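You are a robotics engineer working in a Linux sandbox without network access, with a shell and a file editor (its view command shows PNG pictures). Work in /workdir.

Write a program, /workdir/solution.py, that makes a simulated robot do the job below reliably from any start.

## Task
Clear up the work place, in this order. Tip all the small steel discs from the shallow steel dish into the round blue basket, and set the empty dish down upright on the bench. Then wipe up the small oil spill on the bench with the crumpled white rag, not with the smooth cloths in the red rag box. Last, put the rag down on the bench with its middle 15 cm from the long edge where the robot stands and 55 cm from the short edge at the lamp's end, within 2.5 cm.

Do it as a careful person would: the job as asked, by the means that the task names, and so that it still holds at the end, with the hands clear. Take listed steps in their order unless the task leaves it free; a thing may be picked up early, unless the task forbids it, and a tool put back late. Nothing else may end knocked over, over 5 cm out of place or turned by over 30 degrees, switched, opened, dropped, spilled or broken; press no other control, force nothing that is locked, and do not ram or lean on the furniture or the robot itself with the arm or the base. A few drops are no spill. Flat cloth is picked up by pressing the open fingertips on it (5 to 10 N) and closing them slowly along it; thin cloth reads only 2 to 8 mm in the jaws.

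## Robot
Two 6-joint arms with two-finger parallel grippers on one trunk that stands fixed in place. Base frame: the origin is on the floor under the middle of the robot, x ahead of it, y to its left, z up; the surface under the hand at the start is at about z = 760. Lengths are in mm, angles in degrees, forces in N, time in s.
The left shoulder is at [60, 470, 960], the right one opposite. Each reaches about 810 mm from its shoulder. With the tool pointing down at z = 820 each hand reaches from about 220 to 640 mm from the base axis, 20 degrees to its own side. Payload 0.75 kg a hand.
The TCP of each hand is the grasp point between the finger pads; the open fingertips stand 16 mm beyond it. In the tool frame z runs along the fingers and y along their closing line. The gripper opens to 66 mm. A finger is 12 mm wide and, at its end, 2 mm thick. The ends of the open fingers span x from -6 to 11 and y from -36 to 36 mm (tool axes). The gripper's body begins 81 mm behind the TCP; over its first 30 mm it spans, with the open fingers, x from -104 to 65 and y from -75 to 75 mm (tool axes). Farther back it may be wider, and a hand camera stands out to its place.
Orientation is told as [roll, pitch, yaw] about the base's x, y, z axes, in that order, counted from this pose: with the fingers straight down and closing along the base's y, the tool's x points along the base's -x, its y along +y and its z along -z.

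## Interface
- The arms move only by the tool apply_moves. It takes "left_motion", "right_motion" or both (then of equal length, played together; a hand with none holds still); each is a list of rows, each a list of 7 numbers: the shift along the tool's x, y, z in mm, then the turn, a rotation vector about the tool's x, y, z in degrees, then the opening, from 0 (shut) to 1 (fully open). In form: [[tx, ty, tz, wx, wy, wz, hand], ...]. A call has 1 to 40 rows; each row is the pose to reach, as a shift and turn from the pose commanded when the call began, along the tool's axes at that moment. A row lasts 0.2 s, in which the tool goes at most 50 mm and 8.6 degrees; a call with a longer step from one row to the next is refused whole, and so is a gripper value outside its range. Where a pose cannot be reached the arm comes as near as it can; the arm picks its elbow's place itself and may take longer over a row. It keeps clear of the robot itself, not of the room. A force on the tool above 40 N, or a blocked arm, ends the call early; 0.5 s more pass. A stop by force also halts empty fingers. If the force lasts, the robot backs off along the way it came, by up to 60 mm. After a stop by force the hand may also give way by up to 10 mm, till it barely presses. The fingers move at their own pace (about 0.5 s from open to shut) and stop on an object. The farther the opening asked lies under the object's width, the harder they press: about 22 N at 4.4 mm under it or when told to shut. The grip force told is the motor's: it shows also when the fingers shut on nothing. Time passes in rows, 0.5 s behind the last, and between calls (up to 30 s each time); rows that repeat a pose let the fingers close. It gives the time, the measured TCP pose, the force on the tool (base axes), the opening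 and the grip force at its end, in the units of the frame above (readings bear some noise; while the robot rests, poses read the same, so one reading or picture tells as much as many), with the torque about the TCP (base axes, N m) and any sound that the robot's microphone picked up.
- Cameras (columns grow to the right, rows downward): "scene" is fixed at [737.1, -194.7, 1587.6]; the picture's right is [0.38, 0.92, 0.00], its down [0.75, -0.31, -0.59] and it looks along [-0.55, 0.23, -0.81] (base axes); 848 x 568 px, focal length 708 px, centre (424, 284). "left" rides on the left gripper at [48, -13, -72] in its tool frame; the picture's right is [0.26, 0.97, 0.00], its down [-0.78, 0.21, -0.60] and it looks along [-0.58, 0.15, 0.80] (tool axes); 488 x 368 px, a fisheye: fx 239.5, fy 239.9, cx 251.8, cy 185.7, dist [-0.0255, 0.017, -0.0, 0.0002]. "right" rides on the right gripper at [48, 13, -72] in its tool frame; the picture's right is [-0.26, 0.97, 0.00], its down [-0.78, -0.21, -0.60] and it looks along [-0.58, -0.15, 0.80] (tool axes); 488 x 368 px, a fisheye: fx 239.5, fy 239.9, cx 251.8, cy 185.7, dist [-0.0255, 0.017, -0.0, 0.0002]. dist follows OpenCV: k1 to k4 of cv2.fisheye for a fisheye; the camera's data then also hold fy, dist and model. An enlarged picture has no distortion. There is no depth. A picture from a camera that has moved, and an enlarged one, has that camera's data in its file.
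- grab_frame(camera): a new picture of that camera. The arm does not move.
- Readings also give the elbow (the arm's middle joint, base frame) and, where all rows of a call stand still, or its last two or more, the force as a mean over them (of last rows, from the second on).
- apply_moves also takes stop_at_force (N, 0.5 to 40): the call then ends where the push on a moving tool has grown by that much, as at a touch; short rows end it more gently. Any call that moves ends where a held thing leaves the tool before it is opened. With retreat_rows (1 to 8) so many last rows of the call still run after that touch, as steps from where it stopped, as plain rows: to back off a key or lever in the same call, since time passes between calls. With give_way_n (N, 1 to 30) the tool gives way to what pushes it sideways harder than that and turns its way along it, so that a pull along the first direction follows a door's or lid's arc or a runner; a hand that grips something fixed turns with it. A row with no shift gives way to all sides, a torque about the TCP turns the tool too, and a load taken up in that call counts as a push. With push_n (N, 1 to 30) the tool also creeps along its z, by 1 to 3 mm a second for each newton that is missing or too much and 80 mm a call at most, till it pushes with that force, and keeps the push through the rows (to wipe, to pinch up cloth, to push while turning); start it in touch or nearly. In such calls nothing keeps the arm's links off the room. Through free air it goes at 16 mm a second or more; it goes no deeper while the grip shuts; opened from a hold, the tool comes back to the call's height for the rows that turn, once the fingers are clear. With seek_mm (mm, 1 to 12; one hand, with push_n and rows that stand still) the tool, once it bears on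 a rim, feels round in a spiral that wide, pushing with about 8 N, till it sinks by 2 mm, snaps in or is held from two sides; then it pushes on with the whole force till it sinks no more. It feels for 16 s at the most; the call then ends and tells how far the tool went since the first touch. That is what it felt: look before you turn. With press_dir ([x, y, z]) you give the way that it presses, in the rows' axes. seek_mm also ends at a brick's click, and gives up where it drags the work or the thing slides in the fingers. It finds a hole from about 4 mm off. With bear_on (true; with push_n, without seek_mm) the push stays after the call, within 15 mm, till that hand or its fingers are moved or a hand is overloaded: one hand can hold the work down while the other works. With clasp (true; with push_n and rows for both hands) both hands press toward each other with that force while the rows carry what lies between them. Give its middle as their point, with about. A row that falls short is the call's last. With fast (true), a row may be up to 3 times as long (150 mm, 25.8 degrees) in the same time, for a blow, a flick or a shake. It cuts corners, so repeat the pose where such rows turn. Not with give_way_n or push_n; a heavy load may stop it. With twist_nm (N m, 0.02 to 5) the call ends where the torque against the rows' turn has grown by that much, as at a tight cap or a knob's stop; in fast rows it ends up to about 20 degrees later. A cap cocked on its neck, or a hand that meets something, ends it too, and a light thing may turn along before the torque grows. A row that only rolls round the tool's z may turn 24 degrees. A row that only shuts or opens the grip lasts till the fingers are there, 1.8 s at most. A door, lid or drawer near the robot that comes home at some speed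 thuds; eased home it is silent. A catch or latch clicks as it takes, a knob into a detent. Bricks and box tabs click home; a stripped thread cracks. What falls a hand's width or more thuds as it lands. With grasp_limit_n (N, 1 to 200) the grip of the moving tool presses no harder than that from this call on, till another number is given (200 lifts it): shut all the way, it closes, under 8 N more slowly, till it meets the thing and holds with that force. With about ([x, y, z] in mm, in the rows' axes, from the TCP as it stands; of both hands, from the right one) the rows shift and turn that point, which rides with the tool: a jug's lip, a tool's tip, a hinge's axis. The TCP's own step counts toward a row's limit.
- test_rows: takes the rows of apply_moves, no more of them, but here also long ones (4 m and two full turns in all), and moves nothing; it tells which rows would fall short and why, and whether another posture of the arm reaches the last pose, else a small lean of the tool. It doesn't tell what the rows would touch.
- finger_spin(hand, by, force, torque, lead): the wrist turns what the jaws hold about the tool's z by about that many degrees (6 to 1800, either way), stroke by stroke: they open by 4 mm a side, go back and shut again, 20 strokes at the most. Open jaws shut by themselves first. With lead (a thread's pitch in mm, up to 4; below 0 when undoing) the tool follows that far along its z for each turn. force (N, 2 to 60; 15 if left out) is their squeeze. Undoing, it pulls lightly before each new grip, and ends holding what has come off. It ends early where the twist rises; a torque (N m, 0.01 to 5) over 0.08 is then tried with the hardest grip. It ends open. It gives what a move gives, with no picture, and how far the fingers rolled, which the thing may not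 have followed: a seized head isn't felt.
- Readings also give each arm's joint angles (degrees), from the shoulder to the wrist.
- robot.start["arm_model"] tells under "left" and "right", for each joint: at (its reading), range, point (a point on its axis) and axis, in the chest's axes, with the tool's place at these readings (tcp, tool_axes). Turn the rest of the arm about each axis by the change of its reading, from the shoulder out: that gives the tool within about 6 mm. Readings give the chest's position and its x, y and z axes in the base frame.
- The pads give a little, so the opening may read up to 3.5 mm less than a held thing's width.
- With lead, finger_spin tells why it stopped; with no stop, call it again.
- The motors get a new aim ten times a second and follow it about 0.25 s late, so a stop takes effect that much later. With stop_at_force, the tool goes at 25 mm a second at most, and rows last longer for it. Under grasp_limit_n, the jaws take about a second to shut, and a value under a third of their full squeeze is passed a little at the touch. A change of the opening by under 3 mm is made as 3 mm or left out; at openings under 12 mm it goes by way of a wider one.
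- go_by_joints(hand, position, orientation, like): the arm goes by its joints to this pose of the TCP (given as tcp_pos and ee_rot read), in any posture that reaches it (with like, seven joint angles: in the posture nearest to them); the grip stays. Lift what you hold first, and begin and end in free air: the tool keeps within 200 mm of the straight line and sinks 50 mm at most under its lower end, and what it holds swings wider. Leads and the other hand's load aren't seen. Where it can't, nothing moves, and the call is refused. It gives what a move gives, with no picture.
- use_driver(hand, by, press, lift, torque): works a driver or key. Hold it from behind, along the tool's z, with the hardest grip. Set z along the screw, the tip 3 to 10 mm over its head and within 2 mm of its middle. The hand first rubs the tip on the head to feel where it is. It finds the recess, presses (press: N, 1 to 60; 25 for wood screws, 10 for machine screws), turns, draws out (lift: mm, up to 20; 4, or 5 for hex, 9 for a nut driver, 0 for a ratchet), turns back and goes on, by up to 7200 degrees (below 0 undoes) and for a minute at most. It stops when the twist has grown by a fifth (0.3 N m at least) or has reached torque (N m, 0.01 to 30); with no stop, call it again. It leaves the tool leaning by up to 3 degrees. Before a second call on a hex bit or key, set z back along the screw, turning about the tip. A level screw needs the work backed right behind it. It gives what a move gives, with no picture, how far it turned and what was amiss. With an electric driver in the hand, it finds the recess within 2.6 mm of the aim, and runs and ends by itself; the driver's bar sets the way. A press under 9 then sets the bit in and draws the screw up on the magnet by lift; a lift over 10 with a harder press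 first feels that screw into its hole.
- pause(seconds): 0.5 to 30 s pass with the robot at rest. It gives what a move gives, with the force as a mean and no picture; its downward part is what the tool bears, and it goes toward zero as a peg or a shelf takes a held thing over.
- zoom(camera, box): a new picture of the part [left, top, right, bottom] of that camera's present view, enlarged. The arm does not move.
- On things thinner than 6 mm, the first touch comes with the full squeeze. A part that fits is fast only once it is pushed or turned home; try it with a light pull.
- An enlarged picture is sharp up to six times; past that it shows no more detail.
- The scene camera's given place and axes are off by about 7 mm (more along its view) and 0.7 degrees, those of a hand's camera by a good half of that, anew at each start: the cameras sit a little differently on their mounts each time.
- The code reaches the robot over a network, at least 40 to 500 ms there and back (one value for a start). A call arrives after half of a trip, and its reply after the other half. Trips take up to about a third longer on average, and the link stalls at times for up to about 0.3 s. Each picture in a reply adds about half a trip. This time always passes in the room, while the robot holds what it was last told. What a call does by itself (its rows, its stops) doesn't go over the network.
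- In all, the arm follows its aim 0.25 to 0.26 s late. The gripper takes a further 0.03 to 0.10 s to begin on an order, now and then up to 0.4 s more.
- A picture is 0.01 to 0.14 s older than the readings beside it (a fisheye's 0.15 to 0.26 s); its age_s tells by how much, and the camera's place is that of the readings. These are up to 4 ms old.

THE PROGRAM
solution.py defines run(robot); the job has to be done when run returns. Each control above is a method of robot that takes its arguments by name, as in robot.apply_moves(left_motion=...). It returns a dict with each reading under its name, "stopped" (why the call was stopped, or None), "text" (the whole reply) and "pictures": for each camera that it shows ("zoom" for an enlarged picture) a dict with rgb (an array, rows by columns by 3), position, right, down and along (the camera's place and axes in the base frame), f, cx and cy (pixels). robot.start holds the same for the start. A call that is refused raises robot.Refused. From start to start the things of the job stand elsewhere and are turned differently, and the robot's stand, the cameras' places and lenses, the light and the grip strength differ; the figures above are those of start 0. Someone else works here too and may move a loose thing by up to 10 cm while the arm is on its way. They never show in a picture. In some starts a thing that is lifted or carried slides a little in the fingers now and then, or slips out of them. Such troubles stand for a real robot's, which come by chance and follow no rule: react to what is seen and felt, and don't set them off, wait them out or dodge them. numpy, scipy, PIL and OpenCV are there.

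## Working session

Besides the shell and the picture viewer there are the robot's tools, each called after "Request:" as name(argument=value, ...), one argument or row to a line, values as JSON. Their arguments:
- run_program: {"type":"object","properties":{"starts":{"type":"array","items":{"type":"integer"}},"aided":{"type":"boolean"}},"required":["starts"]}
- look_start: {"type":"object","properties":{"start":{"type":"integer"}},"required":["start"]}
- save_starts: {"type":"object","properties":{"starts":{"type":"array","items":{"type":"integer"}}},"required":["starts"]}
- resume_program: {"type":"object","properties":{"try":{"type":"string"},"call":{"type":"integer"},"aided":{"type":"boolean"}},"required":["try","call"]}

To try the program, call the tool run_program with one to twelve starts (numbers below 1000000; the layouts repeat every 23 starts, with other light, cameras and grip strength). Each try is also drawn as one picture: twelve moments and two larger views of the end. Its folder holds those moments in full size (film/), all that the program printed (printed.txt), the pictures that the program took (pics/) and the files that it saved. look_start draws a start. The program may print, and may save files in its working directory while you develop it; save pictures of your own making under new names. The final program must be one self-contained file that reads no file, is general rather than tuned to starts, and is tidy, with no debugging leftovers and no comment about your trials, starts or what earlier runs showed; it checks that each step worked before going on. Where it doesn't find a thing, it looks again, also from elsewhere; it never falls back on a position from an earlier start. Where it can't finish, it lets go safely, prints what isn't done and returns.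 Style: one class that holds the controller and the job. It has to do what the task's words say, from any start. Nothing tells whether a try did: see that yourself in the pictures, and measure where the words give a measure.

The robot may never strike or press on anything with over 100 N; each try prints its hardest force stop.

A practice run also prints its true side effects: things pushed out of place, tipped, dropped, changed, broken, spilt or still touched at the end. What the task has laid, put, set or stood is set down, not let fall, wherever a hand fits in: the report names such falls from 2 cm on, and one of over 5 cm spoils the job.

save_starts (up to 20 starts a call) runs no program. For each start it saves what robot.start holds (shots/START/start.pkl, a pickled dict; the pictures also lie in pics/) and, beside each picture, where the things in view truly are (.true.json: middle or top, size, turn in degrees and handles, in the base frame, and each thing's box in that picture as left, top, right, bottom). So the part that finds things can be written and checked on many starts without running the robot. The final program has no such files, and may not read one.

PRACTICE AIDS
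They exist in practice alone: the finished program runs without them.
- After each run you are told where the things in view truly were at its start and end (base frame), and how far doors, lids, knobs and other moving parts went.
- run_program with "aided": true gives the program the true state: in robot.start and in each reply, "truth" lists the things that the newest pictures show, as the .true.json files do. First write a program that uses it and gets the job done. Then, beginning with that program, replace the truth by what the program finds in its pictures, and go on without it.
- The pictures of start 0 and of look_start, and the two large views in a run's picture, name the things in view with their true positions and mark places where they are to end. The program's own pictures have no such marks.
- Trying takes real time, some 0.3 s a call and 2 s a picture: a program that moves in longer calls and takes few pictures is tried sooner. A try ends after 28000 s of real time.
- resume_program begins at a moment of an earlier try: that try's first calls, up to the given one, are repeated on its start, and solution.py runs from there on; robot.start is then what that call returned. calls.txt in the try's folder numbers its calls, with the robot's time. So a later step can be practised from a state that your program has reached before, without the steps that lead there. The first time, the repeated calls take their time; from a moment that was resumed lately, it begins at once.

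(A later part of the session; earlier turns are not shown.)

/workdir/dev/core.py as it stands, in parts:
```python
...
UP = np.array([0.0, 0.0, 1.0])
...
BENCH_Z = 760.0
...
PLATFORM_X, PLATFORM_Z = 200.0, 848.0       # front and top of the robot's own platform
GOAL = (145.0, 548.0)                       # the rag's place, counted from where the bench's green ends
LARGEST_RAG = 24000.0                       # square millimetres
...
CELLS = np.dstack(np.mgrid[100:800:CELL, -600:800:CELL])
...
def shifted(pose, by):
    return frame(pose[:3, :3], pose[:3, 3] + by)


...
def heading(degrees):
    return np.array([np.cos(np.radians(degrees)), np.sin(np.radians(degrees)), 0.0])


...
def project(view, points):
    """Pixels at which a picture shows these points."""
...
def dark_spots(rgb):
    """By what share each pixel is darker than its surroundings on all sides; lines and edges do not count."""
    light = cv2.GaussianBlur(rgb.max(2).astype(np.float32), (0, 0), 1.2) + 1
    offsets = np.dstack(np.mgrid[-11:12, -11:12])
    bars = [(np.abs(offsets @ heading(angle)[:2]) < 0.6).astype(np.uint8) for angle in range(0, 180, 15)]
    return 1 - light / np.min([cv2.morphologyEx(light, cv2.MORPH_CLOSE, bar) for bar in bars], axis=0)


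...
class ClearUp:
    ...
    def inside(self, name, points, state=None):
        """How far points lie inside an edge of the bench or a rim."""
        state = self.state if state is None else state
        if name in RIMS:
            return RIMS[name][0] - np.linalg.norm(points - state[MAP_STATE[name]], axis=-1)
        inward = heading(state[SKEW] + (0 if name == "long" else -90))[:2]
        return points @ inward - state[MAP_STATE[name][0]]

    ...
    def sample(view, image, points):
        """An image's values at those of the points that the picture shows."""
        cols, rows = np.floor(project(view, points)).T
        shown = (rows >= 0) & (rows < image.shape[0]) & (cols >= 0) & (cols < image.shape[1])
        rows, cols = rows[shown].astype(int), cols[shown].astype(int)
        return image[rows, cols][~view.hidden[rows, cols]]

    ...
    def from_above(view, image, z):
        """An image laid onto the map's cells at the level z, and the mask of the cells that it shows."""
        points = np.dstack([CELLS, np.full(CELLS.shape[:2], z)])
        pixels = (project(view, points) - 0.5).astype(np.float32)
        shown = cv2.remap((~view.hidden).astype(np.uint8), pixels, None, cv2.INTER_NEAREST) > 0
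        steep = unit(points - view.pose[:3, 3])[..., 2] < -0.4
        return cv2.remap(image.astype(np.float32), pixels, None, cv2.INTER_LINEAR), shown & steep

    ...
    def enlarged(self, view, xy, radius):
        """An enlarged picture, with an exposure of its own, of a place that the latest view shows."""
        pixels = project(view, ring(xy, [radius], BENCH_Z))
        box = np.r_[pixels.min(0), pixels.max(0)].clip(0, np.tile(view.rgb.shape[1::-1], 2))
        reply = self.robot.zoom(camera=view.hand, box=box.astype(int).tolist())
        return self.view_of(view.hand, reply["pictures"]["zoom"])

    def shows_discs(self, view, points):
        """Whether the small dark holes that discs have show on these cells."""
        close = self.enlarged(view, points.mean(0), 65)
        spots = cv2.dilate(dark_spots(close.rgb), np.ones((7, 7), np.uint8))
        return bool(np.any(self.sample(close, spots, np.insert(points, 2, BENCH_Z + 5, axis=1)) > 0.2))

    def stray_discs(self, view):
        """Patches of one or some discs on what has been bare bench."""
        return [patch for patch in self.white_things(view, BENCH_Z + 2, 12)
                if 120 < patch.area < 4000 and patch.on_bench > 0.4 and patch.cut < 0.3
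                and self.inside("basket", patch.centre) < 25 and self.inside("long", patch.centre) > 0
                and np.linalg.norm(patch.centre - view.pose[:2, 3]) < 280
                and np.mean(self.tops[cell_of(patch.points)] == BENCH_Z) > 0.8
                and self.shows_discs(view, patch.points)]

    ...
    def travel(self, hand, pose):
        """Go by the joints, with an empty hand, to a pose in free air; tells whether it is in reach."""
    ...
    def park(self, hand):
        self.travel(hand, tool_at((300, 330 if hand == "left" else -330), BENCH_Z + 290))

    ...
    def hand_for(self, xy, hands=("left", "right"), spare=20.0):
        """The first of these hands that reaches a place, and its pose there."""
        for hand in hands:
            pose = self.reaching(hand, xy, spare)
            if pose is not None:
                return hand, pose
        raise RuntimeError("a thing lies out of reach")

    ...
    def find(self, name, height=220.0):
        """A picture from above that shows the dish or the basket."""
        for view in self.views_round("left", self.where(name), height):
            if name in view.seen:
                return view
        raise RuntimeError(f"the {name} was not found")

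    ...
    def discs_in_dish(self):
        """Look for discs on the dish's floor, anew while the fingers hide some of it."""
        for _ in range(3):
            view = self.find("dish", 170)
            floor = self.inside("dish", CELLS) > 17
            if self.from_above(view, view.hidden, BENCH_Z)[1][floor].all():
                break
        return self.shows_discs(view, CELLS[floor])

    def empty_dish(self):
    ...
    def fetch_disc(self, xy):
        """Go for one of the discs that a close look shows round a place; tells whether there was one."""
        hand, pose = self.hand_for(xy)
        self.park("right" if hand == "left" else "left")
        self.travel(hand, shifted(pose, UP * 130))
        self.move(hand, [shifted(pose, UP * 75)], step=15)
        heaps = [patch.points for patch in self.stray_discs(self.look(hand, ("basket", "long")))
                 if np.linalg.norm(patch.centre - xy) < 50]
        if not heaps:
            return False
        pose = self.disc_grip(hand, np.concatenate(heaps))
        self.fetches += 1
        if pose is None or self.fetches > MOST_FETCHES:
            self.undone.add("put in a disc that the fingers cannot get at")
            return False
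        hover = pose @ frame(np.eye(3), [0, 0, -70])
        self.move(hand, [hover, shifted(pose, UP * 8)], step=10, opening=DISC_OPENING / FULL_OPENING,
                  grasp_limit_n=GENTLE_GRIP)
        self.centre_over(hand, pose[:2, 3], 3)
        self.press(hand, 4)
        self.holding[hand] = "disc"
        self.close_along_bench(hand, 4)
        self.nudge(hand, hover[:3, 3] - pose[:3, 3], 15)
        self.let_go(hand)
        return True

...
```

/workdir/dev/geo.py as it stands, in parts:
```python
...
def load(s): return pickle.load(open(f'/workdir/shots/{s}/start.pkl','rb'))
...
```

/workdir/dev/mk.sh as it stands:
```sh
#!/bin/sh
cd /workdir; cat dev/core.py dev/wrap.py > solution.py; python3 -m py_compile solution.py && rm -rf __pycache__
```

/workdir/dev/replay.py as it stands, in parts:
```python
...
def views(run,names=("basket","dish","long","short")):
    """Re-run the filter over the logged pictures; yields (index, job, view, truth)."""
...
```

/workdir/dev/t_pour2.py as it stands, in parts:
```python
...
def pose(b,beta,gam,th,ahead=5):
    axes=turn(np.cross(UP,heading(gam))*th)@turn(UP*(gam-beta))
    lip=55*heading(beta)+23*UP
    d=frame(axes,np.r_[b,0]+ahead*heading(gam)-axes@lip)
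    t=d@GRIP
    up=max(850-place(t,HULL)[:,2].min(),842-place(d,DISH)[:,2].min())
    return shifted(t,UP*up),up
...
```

Request:
run_program(
  starts=[4630,4635,4612,4618],
  aided=false,
)

```text
start 4630: the program crashed; ended at 86 s after 78 calls; force stops 1, the hardest at 40 N; side effects: sample disc is still touched; lamp head is still touched; picture: runs/042_start4630/film.png
truly, at the start (base frame, mm): steel sample dish middle [265.0, 200.0, 772.0], turned 116.0 degrees; blue basket middle [445.0, 40.0, 793.0], turned -90.0 degrees; sample disc middle [260.0, 211.0, 765.0], turned -147.0 degrees; sample disc middle [258.0, 190.0, 765.0], turned -147.0 degrees; sample disc middle [277.0, 199.0, 765.0], turned 178.0 degrees; sample disc middle [250.0, 229.0, 765.0], turned 151.0 degrees; sample disc middle [233.0, 207.0, 765.0], turned 123.0 degrees; sample disc middle [240.0, 179.0, 765.0], turned 162.0 degrees; sample disc middle [265.0, 167.0, 765.0], turned 165.0 degrees; sample disc middle [291.0, 180.0, 765.0], turned 122.0 degrees; sample disc middle [297.0, 208.0, 765.0], turned 122.0 degrees; sample disc middle [279.0, 230.0, 765.0], turned -124.0 degrees; green bench top top [635.0, -650.0, 760.0], turned -90.0 degrees; white rag middle [313.0, -197.0, 768.0], its own corners [[227.0, -219.0, 760.0], [349.0, -282.0, 760.0], [387.0, -168.0, 764.0], [282.0, -105.0, 760.0]], 76% lying open; lamp dimmer middle [582.0, 244.0, 794.0], turned -4.0 degrees; dimmer dial middle [557.0, 136.0, 797.0], turned to 0.0 degrees (shut 0.0, open 270.0)
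truly, at the end (base frame, mm): steel sample dish middle [417.0, 420.0, 772.0], turned 111.0 degrees; blue basket middle [445.0, 40.0, 793.0], turned -90.0 degrees; sample disc middle [350.0, 31.0, 761.0], turned -52.0 degrees; sample disc middle [356.0, 104.0, 761.0], turned 65.0 degrees; sample disc middle [388.0, -5.0, 761.0], turned -12.0 degrees; sample disc middle [385.0, 23.0, 761.0], turned -119.0 degrees; sample disc middle [353.0, 40.0, 764.0], turned -20.0 degrees; sample disc middle [358.0, 25.0, 764.0], turned -85.0 degrees; sample disc middle [352.0, 54.0, 764.0], turned -78.0 degrees; sample disc middle [371.0, 69.0, 761.0], turned -126.0 degrees; white rag middle [313.0, -197.0, 768.0], its own corners [[227.0, -219.0, 760.0], [349.0, -282.0, 760.0], [387.0, -168.0, 764.0], [282.0, -105.0, 760.0]], 76% lying open; lamp head middle [410.0, 728.0, 1040.0], turned to -0.0 degrees (shut 0.0, open 45.0); magnifying glass middle [265.0, 720.0, 769.0], turned -82.0 degrees; steel disc middle [317.0, -377.0, 764.0], turned -14.0 degrees; steel disc middle [336.0, -377.0, 764.0], turned 27.0 degrees; steel disc middle [320.0, -369.0, 761.0], turned -67.0 degrees
truly, parts that move: dimmer dial turns from 0 (shut) to 270 (open) degrees: 0 at the start, 0 to 0 on the way, 0 at the end; lamp head turns from 0 (shut) to 45 (open) degrees: -0 at the start, -0 to -0 on the way, -0 at the end
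dish True [259. 202.] 1136
dish False [413. 417.] 1135
stray True [342.  42.] 229
stray True [345. 106.] 64
stray True [358.  71.] 57
stray True [342.  43.] 243
stray True [345. 106.] 84
stray True [359.  70.] 72
stray True [370.  25.] 51
stray True [373.  -2.] 64
stray True [342.  43.] 243
stray True [345. 105.] 81
other True [304. 667.] 76
other False [261. 750.] 327
other False [290. 691.] 109
other True [291. 636.] 59
other False [290. 654.] 23
Traceback (most recent call last):
  File "solution.py", line 1273, in run
    others(job.look_down_on("left", mag, 130))
           ~~~~~~~~~~~~~~~~^^^^^^^^^^^^^^^^^^
  File "solution.py", line 826, in look_down_on
    if self.travel(hand, shifted(pose, [*(xy - foot), 0])):
       ~~~~~~~~~~~^^^^^^^^^^^^^^^^^^^^^^^^^^^^^^^^^^^^^^^^
  File "solution.py", line 705, in travel
    raise RuntimeError(f"the {hand} arm was stopped on its way")
RuntimeError: the left arm was stopped on its way

start 4635: the program crashed; ended at 104 s after 74 calls; force stops 1, the hardest at 40 N; side effects: lamp head is still touched; picture: runs/042_start4635/film.png
truly, at the start (base frame, mm): steel sample dish middle [388.0, 129.0, 772.0], turned 178.0 degrees; blue basket middle [545.0, 40.0, 793.0], turned -90.0 degrees; sample disc middle [376.0, 129.0, 765.0], turned -85.0 degrees; sample disc middle [394.0, 118.0, 765.0], turned -85.0 degrees; sample disc middle [394.0, 139.0, 765.0], turned -120.0 degrees; sample disc middle [355.0, 130.0, 765.0], turned -147.0 degrees; sample disc middle [367.0, 104.0, 765.0], turned -175.0 degrees; sample disc middle [394.0, 97.0, 765.0], turned -136.0 degrees; sample disc middle [417.0, 114.0, 765.0], turned -133.0 degrees; sample disc middle [418.0, 142.0, 765.0], turned -176.0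 degrees; sample disc middle [396.0, 161.0, 765.0], turned -176.0 degrees; sample disc middle [368.0, 155.0, 765.0], turned -62.0 degrees; green bench top top [735.0, -650.0, 760.0], turned -90.0 degrees; white rag middle [413.0, -197.0, 768.0], its own corners [[327.0, -219.0, 760.0], [449.0, -282.0, 760.0], [487.0, -168.0, 764.0], [382.0, -105.0, 760.0]], 76% lying open
truly, at the end (base frame, mm): steel sample dish middle [518.0, 426.0, 772.0], turned 169.0 degrees; blue basket middle [545.0, 40.0, 793.0], turned -90.0 degrees; sample disc middle [459.0, 76.0, 761.0], turned -77.0 degrees; sample disc middle [464.0, -1.0, 762.0], turned 56.0 degrees; sample disc middle [450.0, 32.0, 764.0], turned -40.0 degrees; sample disc middle [453.0, 16.0, 764.0], turned 13.0 degrees; sample disc middle [471.0, 18.0, 763.0], turned -173.0 degrees; sample disc middle [506.0, 91.0, 761.0], turned -175.0 degrees; sample disc middle [452.0, 44.0, 766.0], turned 27.0 degrees; green bench top top [735.0, -650.0, 760.0], turned -90.0 degrees; white rag middle [413.0, -197.0, 768.0], its own corners [[327.0, -219.0, 760.0], [449.0, -282.0, 760.0], [487.0, -168.0, 764.0], [382.0, -105.0, 760.0]], 76% lying open; lamp head middle [511.0, 734.0, 1040.0], turned to -0.0 degrees (shut 0.0, open 45.0); magnifying glass middle [365.0, 720.0, 769.0], turned -82.0 degrees; steel disc middle [395.0, -401.0, 763.0], turned -57.0 degrees; steel disc middle [403.0, -384.0, 761.0], turned -59.0 degrees; steel disc middle [417.0, -377.0, 764.0], turned -14.0 degrees
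truly, parts that move: dimmer dial turns from 0 (shut) to 270 (open) degrees: 0 at the start, 0 to 0 on the way, 0 at the end; lamp head turns from 0 (shut) to 45 (open) degrees: -0 at the start, -0 to -0 on the way, -0 at the end; lamp arm turns from -35 (shut) to 35 (open) degrees: 0 at the start, -6.4 to 0 on the way, -6.4 at the end
dish True [383. 133.] 1136
dish False [509. 431.] 1141
stray True [453.  28.] 357
stray True [452.  83.] 59
stray True [498.  98.] 64
stray True [453.  28.] 363
stray True [453.  82.] 68
stray True [453.  27.] 360
stray True [453.  82.] 63
other False [391. 673.] 67
other False [344. 755.] 309
other False [373. 695.] 93
other False [375. 640.] 52
Traceback (most recent call last):
  File "solution.py", line 1273, in run
    others(job.look_down_on("left", mag, 130))
           ~~~~~~~~~~~~~~~~^^^^^^^^^^^^^^^^^^
  File "solution.py", line 826, in look_down_on
    if self.travel(hand, shifted(pose, [*(xy - foot), 0])):
       ~~~~~~~~~~~^^^^^^^^^^^^^^^^^^^^^^^^^^^^^^^^^^^^^^^^
  File "solution.py", line 705, in travel
    raise RuntimeError(f"the {hand} arm was stopped on its way")
RuntimeError: the left arm was stopped on its way

start 4612: the program crashed; ended at 108 s after 78 calls; force stops 1, the hardest at 40 N; side effects: lamp head is still touched; picture: runs/042_start4612/film.png
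truly, at the start (base frame, mm): steel sample dish middle [388.0, 129.0, 772.0], turned 178.0 degrees; blue basket middle [545.0, 40.0, 793.0], turned -90.0 degrees; sample disc middle [376.0, 129.0, 765.0], turned -85.0 degrees; sample disc middle [394.0, 118.0, 765.0], turned -85.0 degrees; sample disc middle [394.0, 139.0, 765.0], turned -120.0 degrees; sample disc middle [355.0, 130.0, 765.0], turned -147.0 degrees; sample disc middle [367.0, 104.0, 765.0], turned -175.0 degrees; sample disc middle [394.0, 97.0, 765.0], turned -136.0 degrees; sample disc middle [417.0, 114.0, 765.0], turned -133.0 degrees; sample disc middle [418.0, 142.0, 765.0], turned -176.0 degrees; sample disc middle [396.0, 160.0, 765.0], turned -176.0 degrees; sample disc middle [368.0, 155.0, 765.0], turned -62.0 degrees; green bench top top [735.0, -650.0, 760.0], turned -90.0 degrees; white rag middle [413.0, -197.0, 768.0], its own corners [[327.0, -219.0, 760.0], [448.0, -282.0, 760.0], [487.0, -169.0, 764.0], [382.0, -105.0, 760.0]], 76% lying open
truly, at the end (base frame, mm): steel sample dish middle [519.0, 433.0, 772.0], turned 167.0 degrees; blue basket middle [545.0, 40.0, 793.0], turned -90.0 degrees; sample disc middle [466.0, 31.0, 764.0], turned 166.0 degrees; sample disc middle [460.0, 37.0, 761.0], turned -122.0 degrees; sample disc middle [464.0, 37.0, 766.0], turned 85.0 degrees; sample disc middle [474.0, -1.0, 761.0], turned -37.0 degrees; sample disc middle [474.0, -20.0, 762.0], turned 165.0 degrees; sample disc middle [429.0, 28.0, 761.0], turned -37.0 degrees; sample disc middle [437.0, 42.0, 762.0], turned -68.0 degrees; sample disc middle [419.0, 46.0, 761.0], turned 170.0 degrees; sample disc middle [693.0, 555.0, 761.0], turned -145.0 degrees; green bench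 top top [735.0, -650.0, 760.0], turned -90.0 degrees; white rag middle [413.0, -197.0, 768.0], its own corners [[327.0, -219.0, 760.0], [448.0, -282.0, 760.0], [487.0, -169.0, 764.0], [382.0, -105.0, 760.0]], 76% lying open; lamp head middle [511.0, 732.0, 1040.0], turned to -0.0 degrees (shut 0.0, open 45.0); magnifying glass middle [365.0, 720.0, 769.0], turned -82.0 degrees; lamp arm middle [683.0, 715.0, 1039.0], turned to -5.8 degrees (shut -35.0, open 35.0)
truly, parts that move: dimmer dial turns from 0 (shut) to 270 (open) degrees: 0 at the start, 0 to 0 on the way, 0 at the end; lamp head turns from 0 (shut) to 45 (open) degrees: -0 at the start, -0 to -0 on the way, -0 at the end; lamp arm turns from -35 (shut) to 35 (open) degrees: 0 at the start, -5.8 to 0 on the way, -5.8 at the end
dish True [384. 132.] 1128
dish False [509. 436.] 1134
stray True [423.  43.] 210
stray True [459.  39.] 141
stray True [469.  -5.] 149
stray True [423.  43.] 223
stray True [459.  40.] 137
stray True [469.  -5.] 136
stray True [423.  43.] 220
stray True [459.  40.] 143
stray True [468.  -7.] 131
other False [395. 677.] 49
other True [680. 559.] 61
other False [348. 757.] 281
other False [377. 699.] 89
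other True [379. 645.] 38
other False [378. 664.] 18
Traceback (most recent call last):
  File "solution.py", line 1273, in run
    others(job.look_down_on("left", mag, 130))
           ~~~~~~~~~~~~~~~~^^^^^^^^^^^^^^^^^^
  File "solution.py", line 826, in look_down_on
    if self.travel(hand, shifted(pose, [*(xy - foot), 0])):
       ~~~~~~~~~~~^^^^^^^^^^^^^^^^^^^^^^^^^^^^^^^^^^^^^^^^
  File "solution.py", line 705, in travel
    raise RuntimeError(f"the {hand} arm was stopped on its way")
RuntimeError: the left arm was stopped on its way

start 4618: the program crashed; ended at 97 s after 71 calls; force stops 1, the hardest at 40 N; side effects: lamp head is still touched; picture: runs/042_start4618/film.png
truly, at the start (base frame, mm): steel sample dish middle [429.0, 225.0, 772.0], turned -105.0 degrees; blue basket middle [545.0, 40.0, 793.0], turned -90.0 degrees; sample disc middle [426.0, 213.0, 765.0], turned -9.0 degrees; sample disc middle [441.0, 228.0, 765.0], turned -8.0 degrees; sample disc middle [420.0, 234.0, 765.0], turned -43.0 degrees; sample disc middle [421.0, 193.0, 765.0], turned -71.0 degrees; sample disc middle [448.0, 199.0, 765.0], turned -99.0 degrees; sample disc middle [462.0, 224.0, 765.0], turned -59.0 degrees; sample disc middle [450.0, 250.0, 765.0], turned -56.0 degrees; sample disc middle [423.0, 257.0, 765.0], turned -100.0 degrees; sample disc middle [400.0, 240.0, 765.0], turned -99.0 degrees; sample disc middle [399.0, 212.0, 765.0], turned 15.0 degrees; white rag middle [413.0, -197.0, 768.0], its own corners [[327.0, -219.0, 760.0], [448.0, -282.0, 760.0], [487.0, -169.0, 764.0], [382.0, -105.0, 760.0]], 76% lying open; dimmer dial middle [657.0, 136.0, 797.0], turned to 0.0 degrees (shut 0.0, open 270.0); lamp dimmer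 middle [682.0, 244.0, 794.0], turned -5.0 degrees
truly, at the end (base frame, mm): steel sample dish middle [517.0, 435.0, 772.0], turned -105.0 degrees; blue basket middle [545.0, 40.0, 793.0], turned -90.0 degrees; sample disc middle [466.0, 36.0, 761.0], turned -160.0 degrees; sample disc middle [682.0, 480.0, 761.0], turned -119.0 degrees; sample disc middle [481.0, 67.0, 761.0], turned 167.0 degrees; sample disc middle [454.0, 30.0, 762.0], turned 107.0 degrees; sample disc middle [446.0, 39.0, 761.0], turned -74.0 degrees; sample disc middle [454.0, 70.0, 763.0], turned -137.0 degrees; sample disc middle [439.0, 73.0, 761.0], turned 159.0 degrees; sample disc middle [459.0, 92.0, 761.0], turned -94.0 degrees; sample disc middle [462.0, 71.0, 762.0], turned -15.0 degrees; sample disc middle [474.0, 51.0, 762.0], turned -51.0 degrees; green bench top top [735.0, -650.0, 760.0], turned -90.0 degrees; white rag middle [413.0, -197.0, 768.0], its own corners [[327.0, -219.0, 760.0], [448.0, -282.0, 760.0], [487.0, -169.0, 764.0], [382.0, -105.0, 760.0]], 76% lying open; lamp head middle [511.0, 732.0, 1040.0], turned to -0.0 degrees (shut 0.0, open 45.0); magnifying glass middle [365.0, 720.0, 769.0], turned -82.0 degrees
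truly, parts that move: dimmer dial turns from 0 (shut) to 270 (open) degrees: 0 at the start, 0 to 0 on the way, 0 at the end; lamp head turns from 0 (shut) to 45 (open) degrees: -0 at the start, -0 to -0 on the way, -0 at the end; lamp arm turns from -35 (shut) to 35 (open) degrees: -5.9 at the start, -5.9 to -5.9 on the way, -5.9 at the end
dish True [425. 223.] 1134
dish False [517. 431.] 1135
stray True [459.  67.] 609
stray True [457.  67.] 579
other False [407. 681.] 71
other True [679. 482.] 69
other False [361. 757.] 301
other False [388. 700.] 95
other True [388. 642.] 57
other False [388. 664.] 20
Traceback (most recent call last):
  File "solution.py", line 1273, in run
    others(job.look_down_on("left", mag, 130))
           ~~~~~~~~~~~~~~~~^^^^^^^^^^^^^^^^^^
  File "solution.py", line 826, in look_down_on
    if self.travel(hand, shifted(pose, [*(xy - foot), 0])):
       ~~~~~~~~~~~^^^^^^^^^^^^^^^^^^^^^^^^^^^^^^^^^^^^^^^^
  File "solution.py", line 705, in travel
    raise RuntimeError(f"the {hand} arm was stopped on its way")
RuntimeError: the left arm was stopped on its way
```

```bash
cd /workdir; cp dev/core_040.py solution.py; cd dev; cat > t_z.py <<'E'
import pickle,numpy as np,cv2,glob,sys
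from core import *
tiles=[]
for f in sorted(glob.glob('../runs/042_start*/views.pkl')):
    for tag,r,pts,z,rgb in pickle.load(open(f,'rb')):
        z=SimpleNamespace(**z); sp=cv2.dilate(dark_spots(z.rgb),np.ones((7,7),np.uint8))
        P=np.insert(pts,2,BENCH_Z+5,axis=1); v=ClearUp.sample(z,sp,P)
        print(f[17:21],tag,pts.mean(0).round(),len(pts),'score',v.max().round(2) if len(v) else None,'n>.3',(v>.3).sum(),'dist',np.linalg.norm(pts.mean(0)-z.pose[:2,3]).round(),z.rgb.shape)
        if tag!='stray' or len(tiles)%3==0:
            im=z.rgb[...,::-1].copy()
            for (x,y),k in zip(project(z,P),range(9999)):
                if 0<=x<im.shape[1] and 0<=y<im.shape[0] and sp[int(y),int(x)]>.2: cv2.circle(im,(int(x),int(y)),9,(0,0,255),1)
            im=cv2.resize(im,(240,240),interpolation=cv2.INTER_AREA); cv2.putText(im,f'{f[17:21]} {tag} {v.max() if len(v) else 0:.2f}',(2,14),0,.5,(0,255,255),1); tiles.append(im)
while len(tiles)%8: tiles.append(tiles[0]*0)
cv2.imwrite('t.png',np.vstack([np.hstack(tiles[i:i+8]) for i in range(0,len(tiles),8)]))
E
python3 t_z.py
```

```text
4612 dish [384. 132.] 1128 score 0.82 n>.3 195 dist 75.0 (488, 488, 3)
4612 dish [509. 436.] 1134 score 0.02 n>.3 0 dist 65.0 (488, 488, 3)
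4612 stray [423.  43.] 210 score 0.97 n>.3 85 dist 174.0 (488, 488, 3)
4612 stray [459.  39.] 141 score 0.92 n>.3 38 dist 203.0 (488, 488, 3)
4612 stray [469.  -5.] 149 score 0.95 n>.3 59 dist 241.0 (488, 488, 3)
4612 stray [423.  43.] 223 score 0.92 n>.3 83 dist 77.0 (488, 488, 3)
4612 stray [459.  40.] 137 score 0.91 n>.3 24 dist 112.0 (488, 488, 3)
4612 stray [469.  -5.] 136 score 0.95 n>.3 50 dist 141.0 (488, 488, 3)
4612 stray [423.  43.] 220 score 0.93 n>.3 81 dist 70.0 (488, 488, 3)
4612 stray [459.  40.] 143 score 0.89 n>.3 29 dist 86.0 (488, 488, 3)
4612 stray [468.  -7.] 131 score 0.95 n>.3 51 dist 131.0 (488, 488, 3)
4612 other [395. 677.] 49 score 0.15 n>.3 0 dist 266.0 (488, 488, 3)
4612 other [680. 559.] 61 score 0.91 n>.3 23 dist 295.0 (488, 488, 3)
4612 other [348. 757.] 281 score 0.14 n>.3 0 dist 118.0 (488, 488, 3)
4612 other [377. 699.] 89 score 0.2 n>.3 0 dist 64.0 (488, 488, 3)
4612 other [379. 645.] 38 score 0.2 n>.3 0 dist 25.0 (488, 488, 3)
4612 other [378. 664.] 18 score 0.03 n>.3 0 dist 35.0 (488, 488, 3)
4618 dish [425. 223.] 1134 score 0.82 n>.3 182 dist 73.0 (488, 488, 3)
4618 dish [517. 431.] 1135 score 0.01 n>.3 0 dist 65.0 (488, 488, 3)
4618 stray [459.  67.] 609 score 0.94 n>.3 182 dist 97.0 (488, 488, 3)
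4618 stray [457.  67.] 579 score 0.94 n>.3 200 dist 63.0 (488, 488, 3)
4618 other [407. 681.] 71 score 0.11 n>.3 0 dist 269.0 (488, 488, 3)
4618 other [679. 482.] 69 score 0.89 n>.3 22 dist 257.0 (488, 488, 3)
4618 other [361. 757.] 301 score 0.15 n>.3 0 dist 113.0 (488, 488, 3)
4618 other [388. 700.] 95 score 0.16 n>.3 0 dist 63.0 (488, 488, 3)
4618 other [388. 642.] 57 score 0.25 n>.3 0 dist 29.0 (488, 488, 3)
4618 other [388. 664.] 20 score 0.02 n>.3 0 dist 35.0 (488, 488, 3)
4630 dish [259. 202.] 1136 score 0.78 n>.3 134 dist 69.0 (488, 488, 3)
4630 dish [413. 417.] 1135 score 0.02 n>.3 0 dist 61.0 (488, 488, 3)
4630 stray [342.  42.] 229 score 0.9 n>.3 63 dist 258.0 (488, 488, 3)
4630 stray [345. 106.] 64 score 0.73 n>.3 21 dist 212.0 (488, 488, 3)
4630 stray [358.  71.] 57 score 0.81 n>.3 20 dist 247.0 (488, 488, 3)
4630 stray [342.  43.] 243 score 0.89 n>.3 63 dist 96.0 (488, 488, 3)
4630 stray [345. 106.] 84 score 0.66 n>.3 21 dist 95.0 (488, 488, 3)
4630 stray [359.  70.] 72 score 0.79 n>.3 21 dist 106.0 (488, 488, 3)
4630 stray [370.  25.] 51 score 0.76 n>.3 18 dist 129.0 (488, 488, 3)
4630 stray [373.  -2.] 64 score 0.81 n>.3 23 dist 145.0 (488, 488, 3)
4630 stray [342.  43.] 243 score 0.87 n>.3 55 dist 41.0 (488, 488, 3)
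4630 stray [345. 105.] 81 score 0.76 n>.3 19 dist 24.0 (488, 488, 3)
4630 other [304. 667.] 76 score 0.21 n>.3 0 dist 272.0 (488, 488, 3)
4630 other [261. 750.] 327 score 0.1 n>.3 0 dist 128.0 (488, 488, 3)
4630 other [290. 691.] 109 score 0.12 n>.3 0 dist 72.0 (488, 488, 3)
4630 other [291. 636.] 59 score 0.24 n>.3 0 dist 26.0 (488, 488, 3)
4630 other [290. 654.] 23 score 0.02 n>.3 0 dist 38.0 (488, 488, 3)
4635 dish [383. 133.] 1136 score 0.8 n>.3 160 dist 80.0 (488, 488, 3)
4635 dish [509. 431.] 1141 score 0.06 n>.3 0 dist 66.0 (488, 488, 3)
4635 stray [453.  28.] 357 score 0.96 n>.3 123 dist 211.0 (488, 488, 3)
4635 stray [452.  83.] 59 score 0.83 n>.3 22 dist 176.0 (488, 488, 3)
4635 stray [498.  98.] 64 score 0.84 n>.3 21 dist 210.0 (488, 488, 3)
4635 stray [453.  28.] 363 score 0.94 n>.3 111 dist 115.0 (488, 488, 3)
4635 stray [453.  82.] 68 score 0.81 n>.3 21 dist 104.0 (488, 488, 3)
4635 stray [453.  27.] 360 score 0.93 n>.3 116 dist 98.0 (488, 488, 3)
4635 stray [453.  82.] 63 score 0.8 n>.3 23 dist 54.0 (488, 488, 3)
4635 other [391. 673.] 67 score 0.15 n>.3 0 dist 269.0 (488, 488, 3)
4635 other [344. 755.] 309 score 0.07 n>.3 0 dist 123.0 (488, 488, 3)
4635 other [373. 695.] 93 score 0.17 n>.3 0 dist 68.0 (488, 488, 3)
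4635 other [375. 640.] 52 score 0.18 n>.3 0 dist 28.0 (488, 488, 3)
```

View /workdir/dev/t.png

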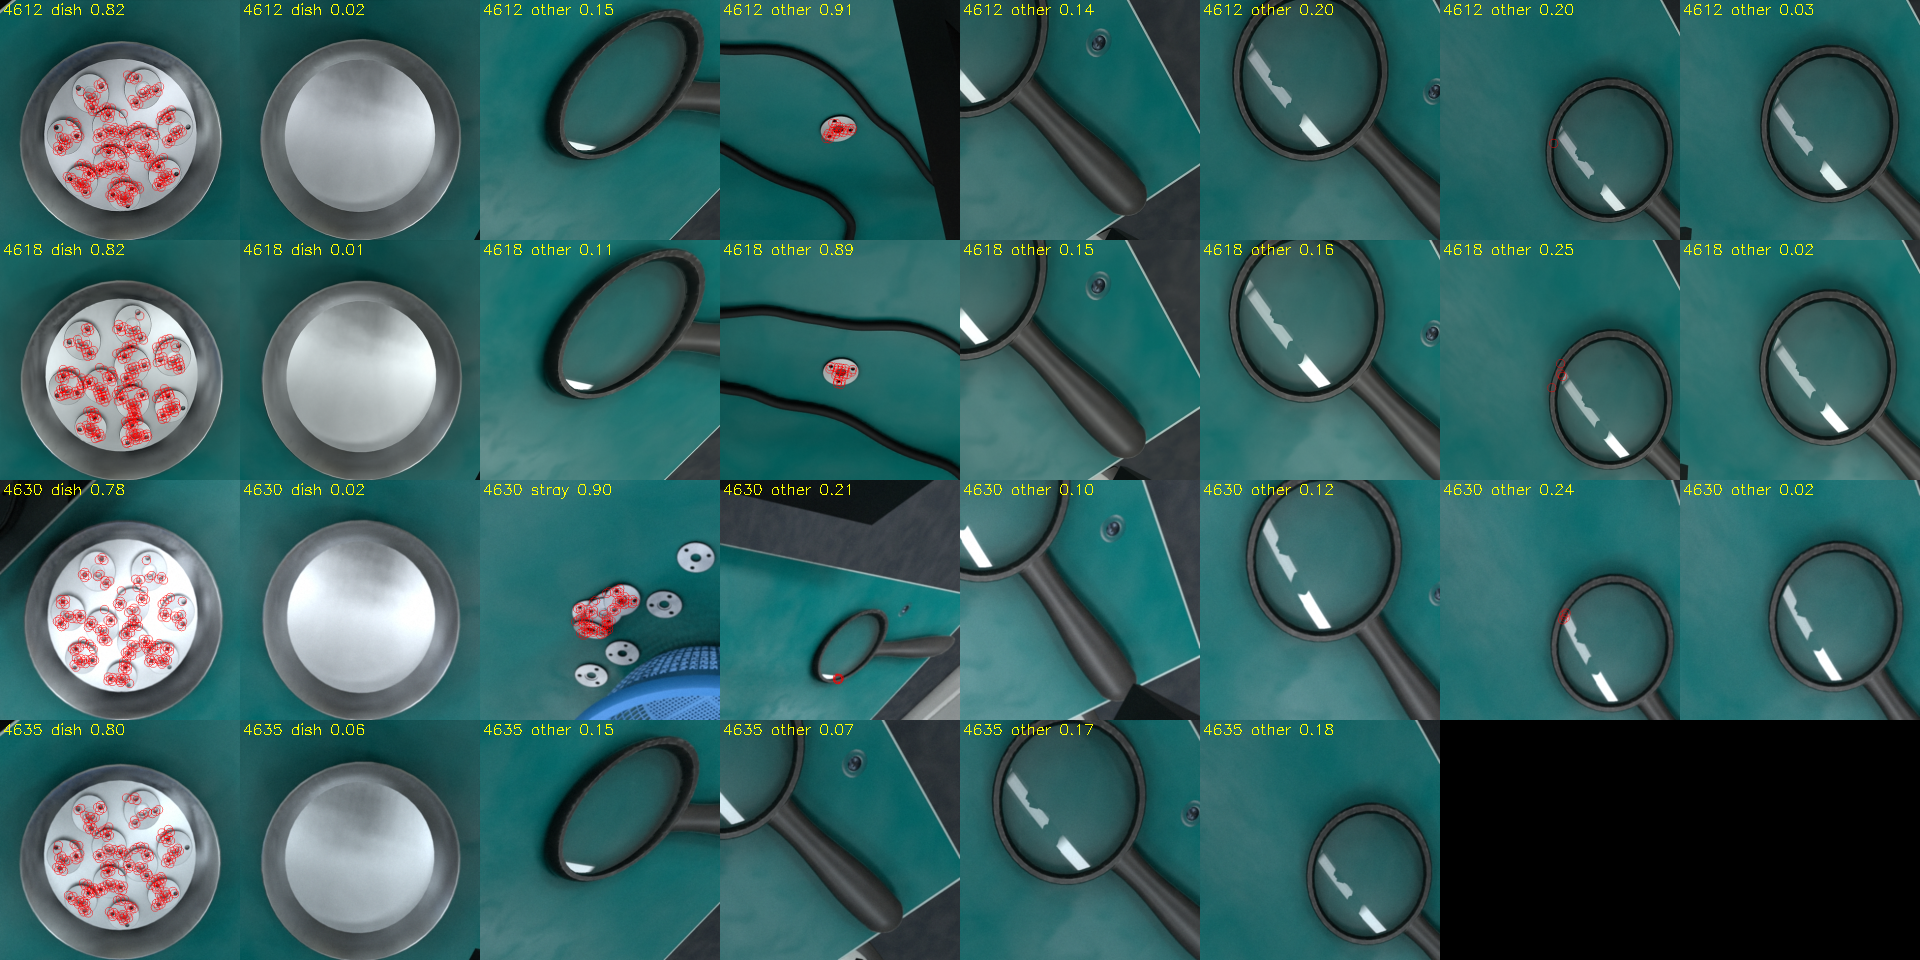

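```bash
cd /workdir/dev; cat > t_z2.py <<'E'
import pickle,numpy as np,cv2,glob,sys
from core import *
def score(z,pts): 
    sp=cv2.dilate(dark_spots(z.rgb),np.ones((7,7),np.uint8)); return ClearUp.sample(z,sp,np.insert(pts,2,BENCH_Z+5,axis=1))
def cells(c,r): return CELLS[np.linalg.norm(CELLS-c,axis=2)<r]
Z=[]
for f in sorted(glob.glob('../runs/042_start*/views.pkl')):
    for tag,r,pts,z,rgb in pickle.load(open(f,'rb')):
        if tag=='dish': Z.append((f[17:21],pts.mean(0),SimpleNamespace(**z),r))
for f in sorted(glob.glob('../runs/041_start*/views.pkl')):
    for tag,xy,v,z in pickle.load(open(f,'rb')):
        if tag in('top','pitch20'): Z.append((f[17:21]+tag,xy,SimpleNamespace(**z),True))
for n,c,z,full in Z:
    if not full: print(n,'empty',[(r,round(float(score(z,cells(c,r)).max()),2)) for r in (38,42,46,50,55,60)])
    else:
        # weakest 22 mm round window that lies on the floor
        w=[score(z,cells(c+32*heading(a)[:2],12)).max() for a in range(0,360,15)]
        print(n,'full; windows on the outer ring',np.round(np.sort(w)[[0,1,2,3,6,12]],2))
E
python3 t_z2.py
```

```text
4612 full; windows on the outer ring [0.65 0.67 0.68 0.68 0.73 0.77]
4612 empty [(38, 0.02), (42, 0.03), (46, 0.07), (50, 0.07), (55, 0.09), (60, 0.09)]
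4618 full; windows on the outer ring [0.6  0.61 0.62 0.62 0.66 0.7 ]
4618 empty [(38, 0.01), (42, 0.02), (46, 0.06), (50, 0.06), (55, 0.1), (60, 0.1)]
4630 full; windows on the outer ring [0.43 0.47 0.49 0.49 0.53 0.65]
4630 empty [(38, 0.02), (42, 0.05), (46, 0.06), (50, 0.06), (55, 0.08), (60, 0.11)]
4635 full; windows on the outer ring [0.57 0.58 0.58 0.6  0.65 0.73]
4635 empty [(38, 0.06), (42, 0.06), (46, 0.06), (50, 0.06), (55, 0.09), (60, 0.09)]
4624top full; windows on the outer ring [0.64 0.64 0.64 0.64 0.66 0.75]
4624pitch20 full; windows on the outer ring [0.51 0.54 0.54 0.54 0.57 0.58]
4630top full; windows on the outer ring [0.39 0.51 0.51 0.51 0.52 0.64]
4630pitch20 full; windows on the outer ring [0.43 0.48 0.48 0.48 0.49 0.5 ]
4635top full; windows on the outer ring [0.58 0.59 0.6  0.6  0.63 0.69]
4635pitch20 full; windows on the outer ring [0.44 0.47 0.47 0.5  0.5  0.53]
```

```bash
cd /workdir; python3 - <<'E'
s=open('dev/core.py').read()
def rep(a,b):
    global s
    assert s.count(a)==1,a
    s=s.replace(a,b)
rep('''    def shows_discs(self, view, points):
        """Whether the small dark holes that discs have show on these cells."""
        close = self.enlarged(view, points.mean(0), 65)
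        spots = cv2.dilate(dark_spots(close.rgb), np.ones((7, 7), np.uint8))
        return bool(np.any(self.sample(close, spots, np.insert(points, 2, BENCH_Z + 5, axis=1)) > 0.2))
''','''    def shows_discs(self, view, points, contrast):
        """Whether the small dark holes that discs have show on these cells."""
        close = self.enlarged(view, points.mean(0), 65)
        spots = cv2.dilate(dark_spots(close.rgb), np.ones((7, 7), np.uint8))
        return bool(np.any(self.sample(close, spots, np.insert(points, 2, BENCH_Z + 5, axis=1)) > contrast))
''')
rep('and self.shows_discs(view, patch.points)]','and self.shows_discs(view, patch.points, 0.45)]')
rep('''        """Look for discs on the dish's floor, anew while the fingers hide some of it."""
        for _ in range(3):
            view = self.find("dish", 170)
            floor = self.inside("dish", CELLS) > 17
            if self.from_above(view, view.hidden, BENCH_Z)[1][floor].all():
                break
        return self.shows_discs(view, CELLS[floor])
''','''        """Look for discs in the dish, anew while the fingers hide some of it."""
        for _ in range(3):
            view = self.find("dish", 170)
            inner = self.inside("dish", CELLS) > 7
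            if self.from_above(view, view.hidden, BENCH_Z)[1][inner].all():
                break
        return self.shows_discs(view, CELLS[inner], 0.23)
''')
rep('''GOAL = (145.0, 548.0) ''','''LAMP_REACH = 280.0                          # the strip along the short edge where a hand may meet the lamp
GOAL = (145.0, 548.0) ''')
rep('''        hand, pose = self.hand_for(xy)
        self.park("right" if hand == "left" else "left")
        self.travel(hand, shifted(pose, UP * 130))''','''        if self.inside("short", xy) < LAMP_REACH:
            self.undone.add("put in a disc that lies under the lamp")
            return False
        hand, pose = self.hand_for(xy)
        self.park("right" if hand == "left" else "left")
        self.travel(hand, shifted(pose, UP * 130))''')
open('dev/core.py','w').write(s)
E
diff dev/core_040.py dev/core.py; awk 'length>120' dev/core.py | wc -l; cp dev/core.py solution.py; python3 -c "import solution"; rm -rf __pycache__
```

```text
26a27
> LAMP_REACH = 280.0                          # the strip along the short edge where a hand may meet the lamp
28a30
> MOST_POURS = 4                              # of the dish over the basket
280a283,290
> def dark_spots(rgb):
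>     """By what share each pixel is darker than its surroundings on all sides; lines and edges do not count."""
>     light = cv2.GaussianBlur(rgb.max(2).astype(np.float32), (0, 0), 1.2) + 1
>     offsets = np.dstack(np.mgrid[-11:12, -11:12])
>     bars = [(np.abs(offsets @ heading(angle)[:2]) < 0.6).astype(np.uint8) for angle in range(0, 180, 15)]
>     return 1 - light / np.min([cv2.morphologyEx(light, cv2.MORPH_CLOSE, bar) for bar in bars], axis=0)
> 
> 
312c322
<         self.passes = self.fetches = 0
---
>         self.pours = self.passes = self.fetches = 0
589,592c599,601
<     def close_view(self, hand, xy):
<         """An enlarged picture of the bench round a place."""
<         view = self.look(hand, ("basket", "long"))
<         pixels = project(view, ring(xy, [75], BENCH_Z))
---
>     def enlarged(self, view, xy, radius):
>         """An enlarged picture, with an exposure of its own, of a place that the latest view shows."""
>         pixels = project(view, ring(xy, [radius], BENCH_Z))
594c603,604
<         return self.view_of(hand, self.robot.zoom(camera=hand, box=box.astype(int).tolist())["pictures"]["zoom"])
---
>         reply = self.robot.zoom(camera=view.hand, box=box.astype(int).tolist())
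>         return self.view_of(view.hand, reply["pictures"]["zoom"])
596,600c606,610
<     def discs_in_dish(self, view):
<         """Whether the small dark holes of discs show on the dish's floor."""
<         holes = cv2.morphologyEx(cv2.GaussianBlur(view.rgb.max(2), (0, 0), 0.8), cv2.MORPH_BLACKHAT, np.ones((9, 9)))
<         holes, shown = self.from_above(view, holes, BENCH_Z + 6)
<         return bool(np.any(holes[shown & (self.inside("dish", CELLS) > 18)] > 28))
---
>     def shows_discs(self, view, points, contrast):
>         """Whether the small dark holes that discs have show on these cells."""
>         close = self.enlarged(view, points.mean(0), 65)
>         spots = cv2.dilate(dark_spots(close.rgb), np.ones((7, 7), np.uint8))
>         return bool(np.any(self.sample(close, spots, np.insert(points, 2, BENCH_Z + 5, axis=1)) > contrast))
608c618,619
<                 and np.mean(self.tops[cell_of(patch.points)] == BENCH_Z) > 0.8]
---
>                 and np.mean(self.tops[cell_of(patch.points)] == BENCH_Z) > 0.8
>                 and self.shows_discs(view, patch.points, 0.45)]
942a954
>         self.pours += 1
968a981,989
>     def discs_in_dish(self):
>         """Look for discs in the dish, anew while the fingers hide some of it."""
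>         for _ in range(3):
>             view = self.find("dish", 170)
>             inner = self.inside("dish", CELLS) > 7
>             if self.from_above(view, view.hidden, BENCH_Z)[1][inner].all():
>                 break
>         return self.shows_discs(view, CELLS[inner], 0.23)
> 
971,972c992,996
<         for _ in range(5):
<             full = self.discs_in_dish(self.find("dish", 170))
---
>         for _ in range(MOST_POURS + 2):
>             full = self.discs_in_dish() or not self.pours
>             if full and self.pours >= MOST_POURS:
>                 self.undone.add("tip out a disc that stays in the dish")
>                 full = False
981c1005
<         raise RuntimeError("discs stay in the dish")
---
>         raise RuntimeError("the dish does not stay on its spot")
993a1018,1020
>         if self.inside("short", xy) < LAMP_REACH:
>             self.undone.add("put in a disc that lies under the lamp")
>             return False
1115c1142,1143
<             found, shown = self.oil_in(self.close_view("right", self.spill.centre), speck=0)
---
>             view = self.enlarged(self.look("right", ("basket", "long")), self.spill.centre, 75)
>             found, shown = self.oil_in(view, speck=0)
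0
```

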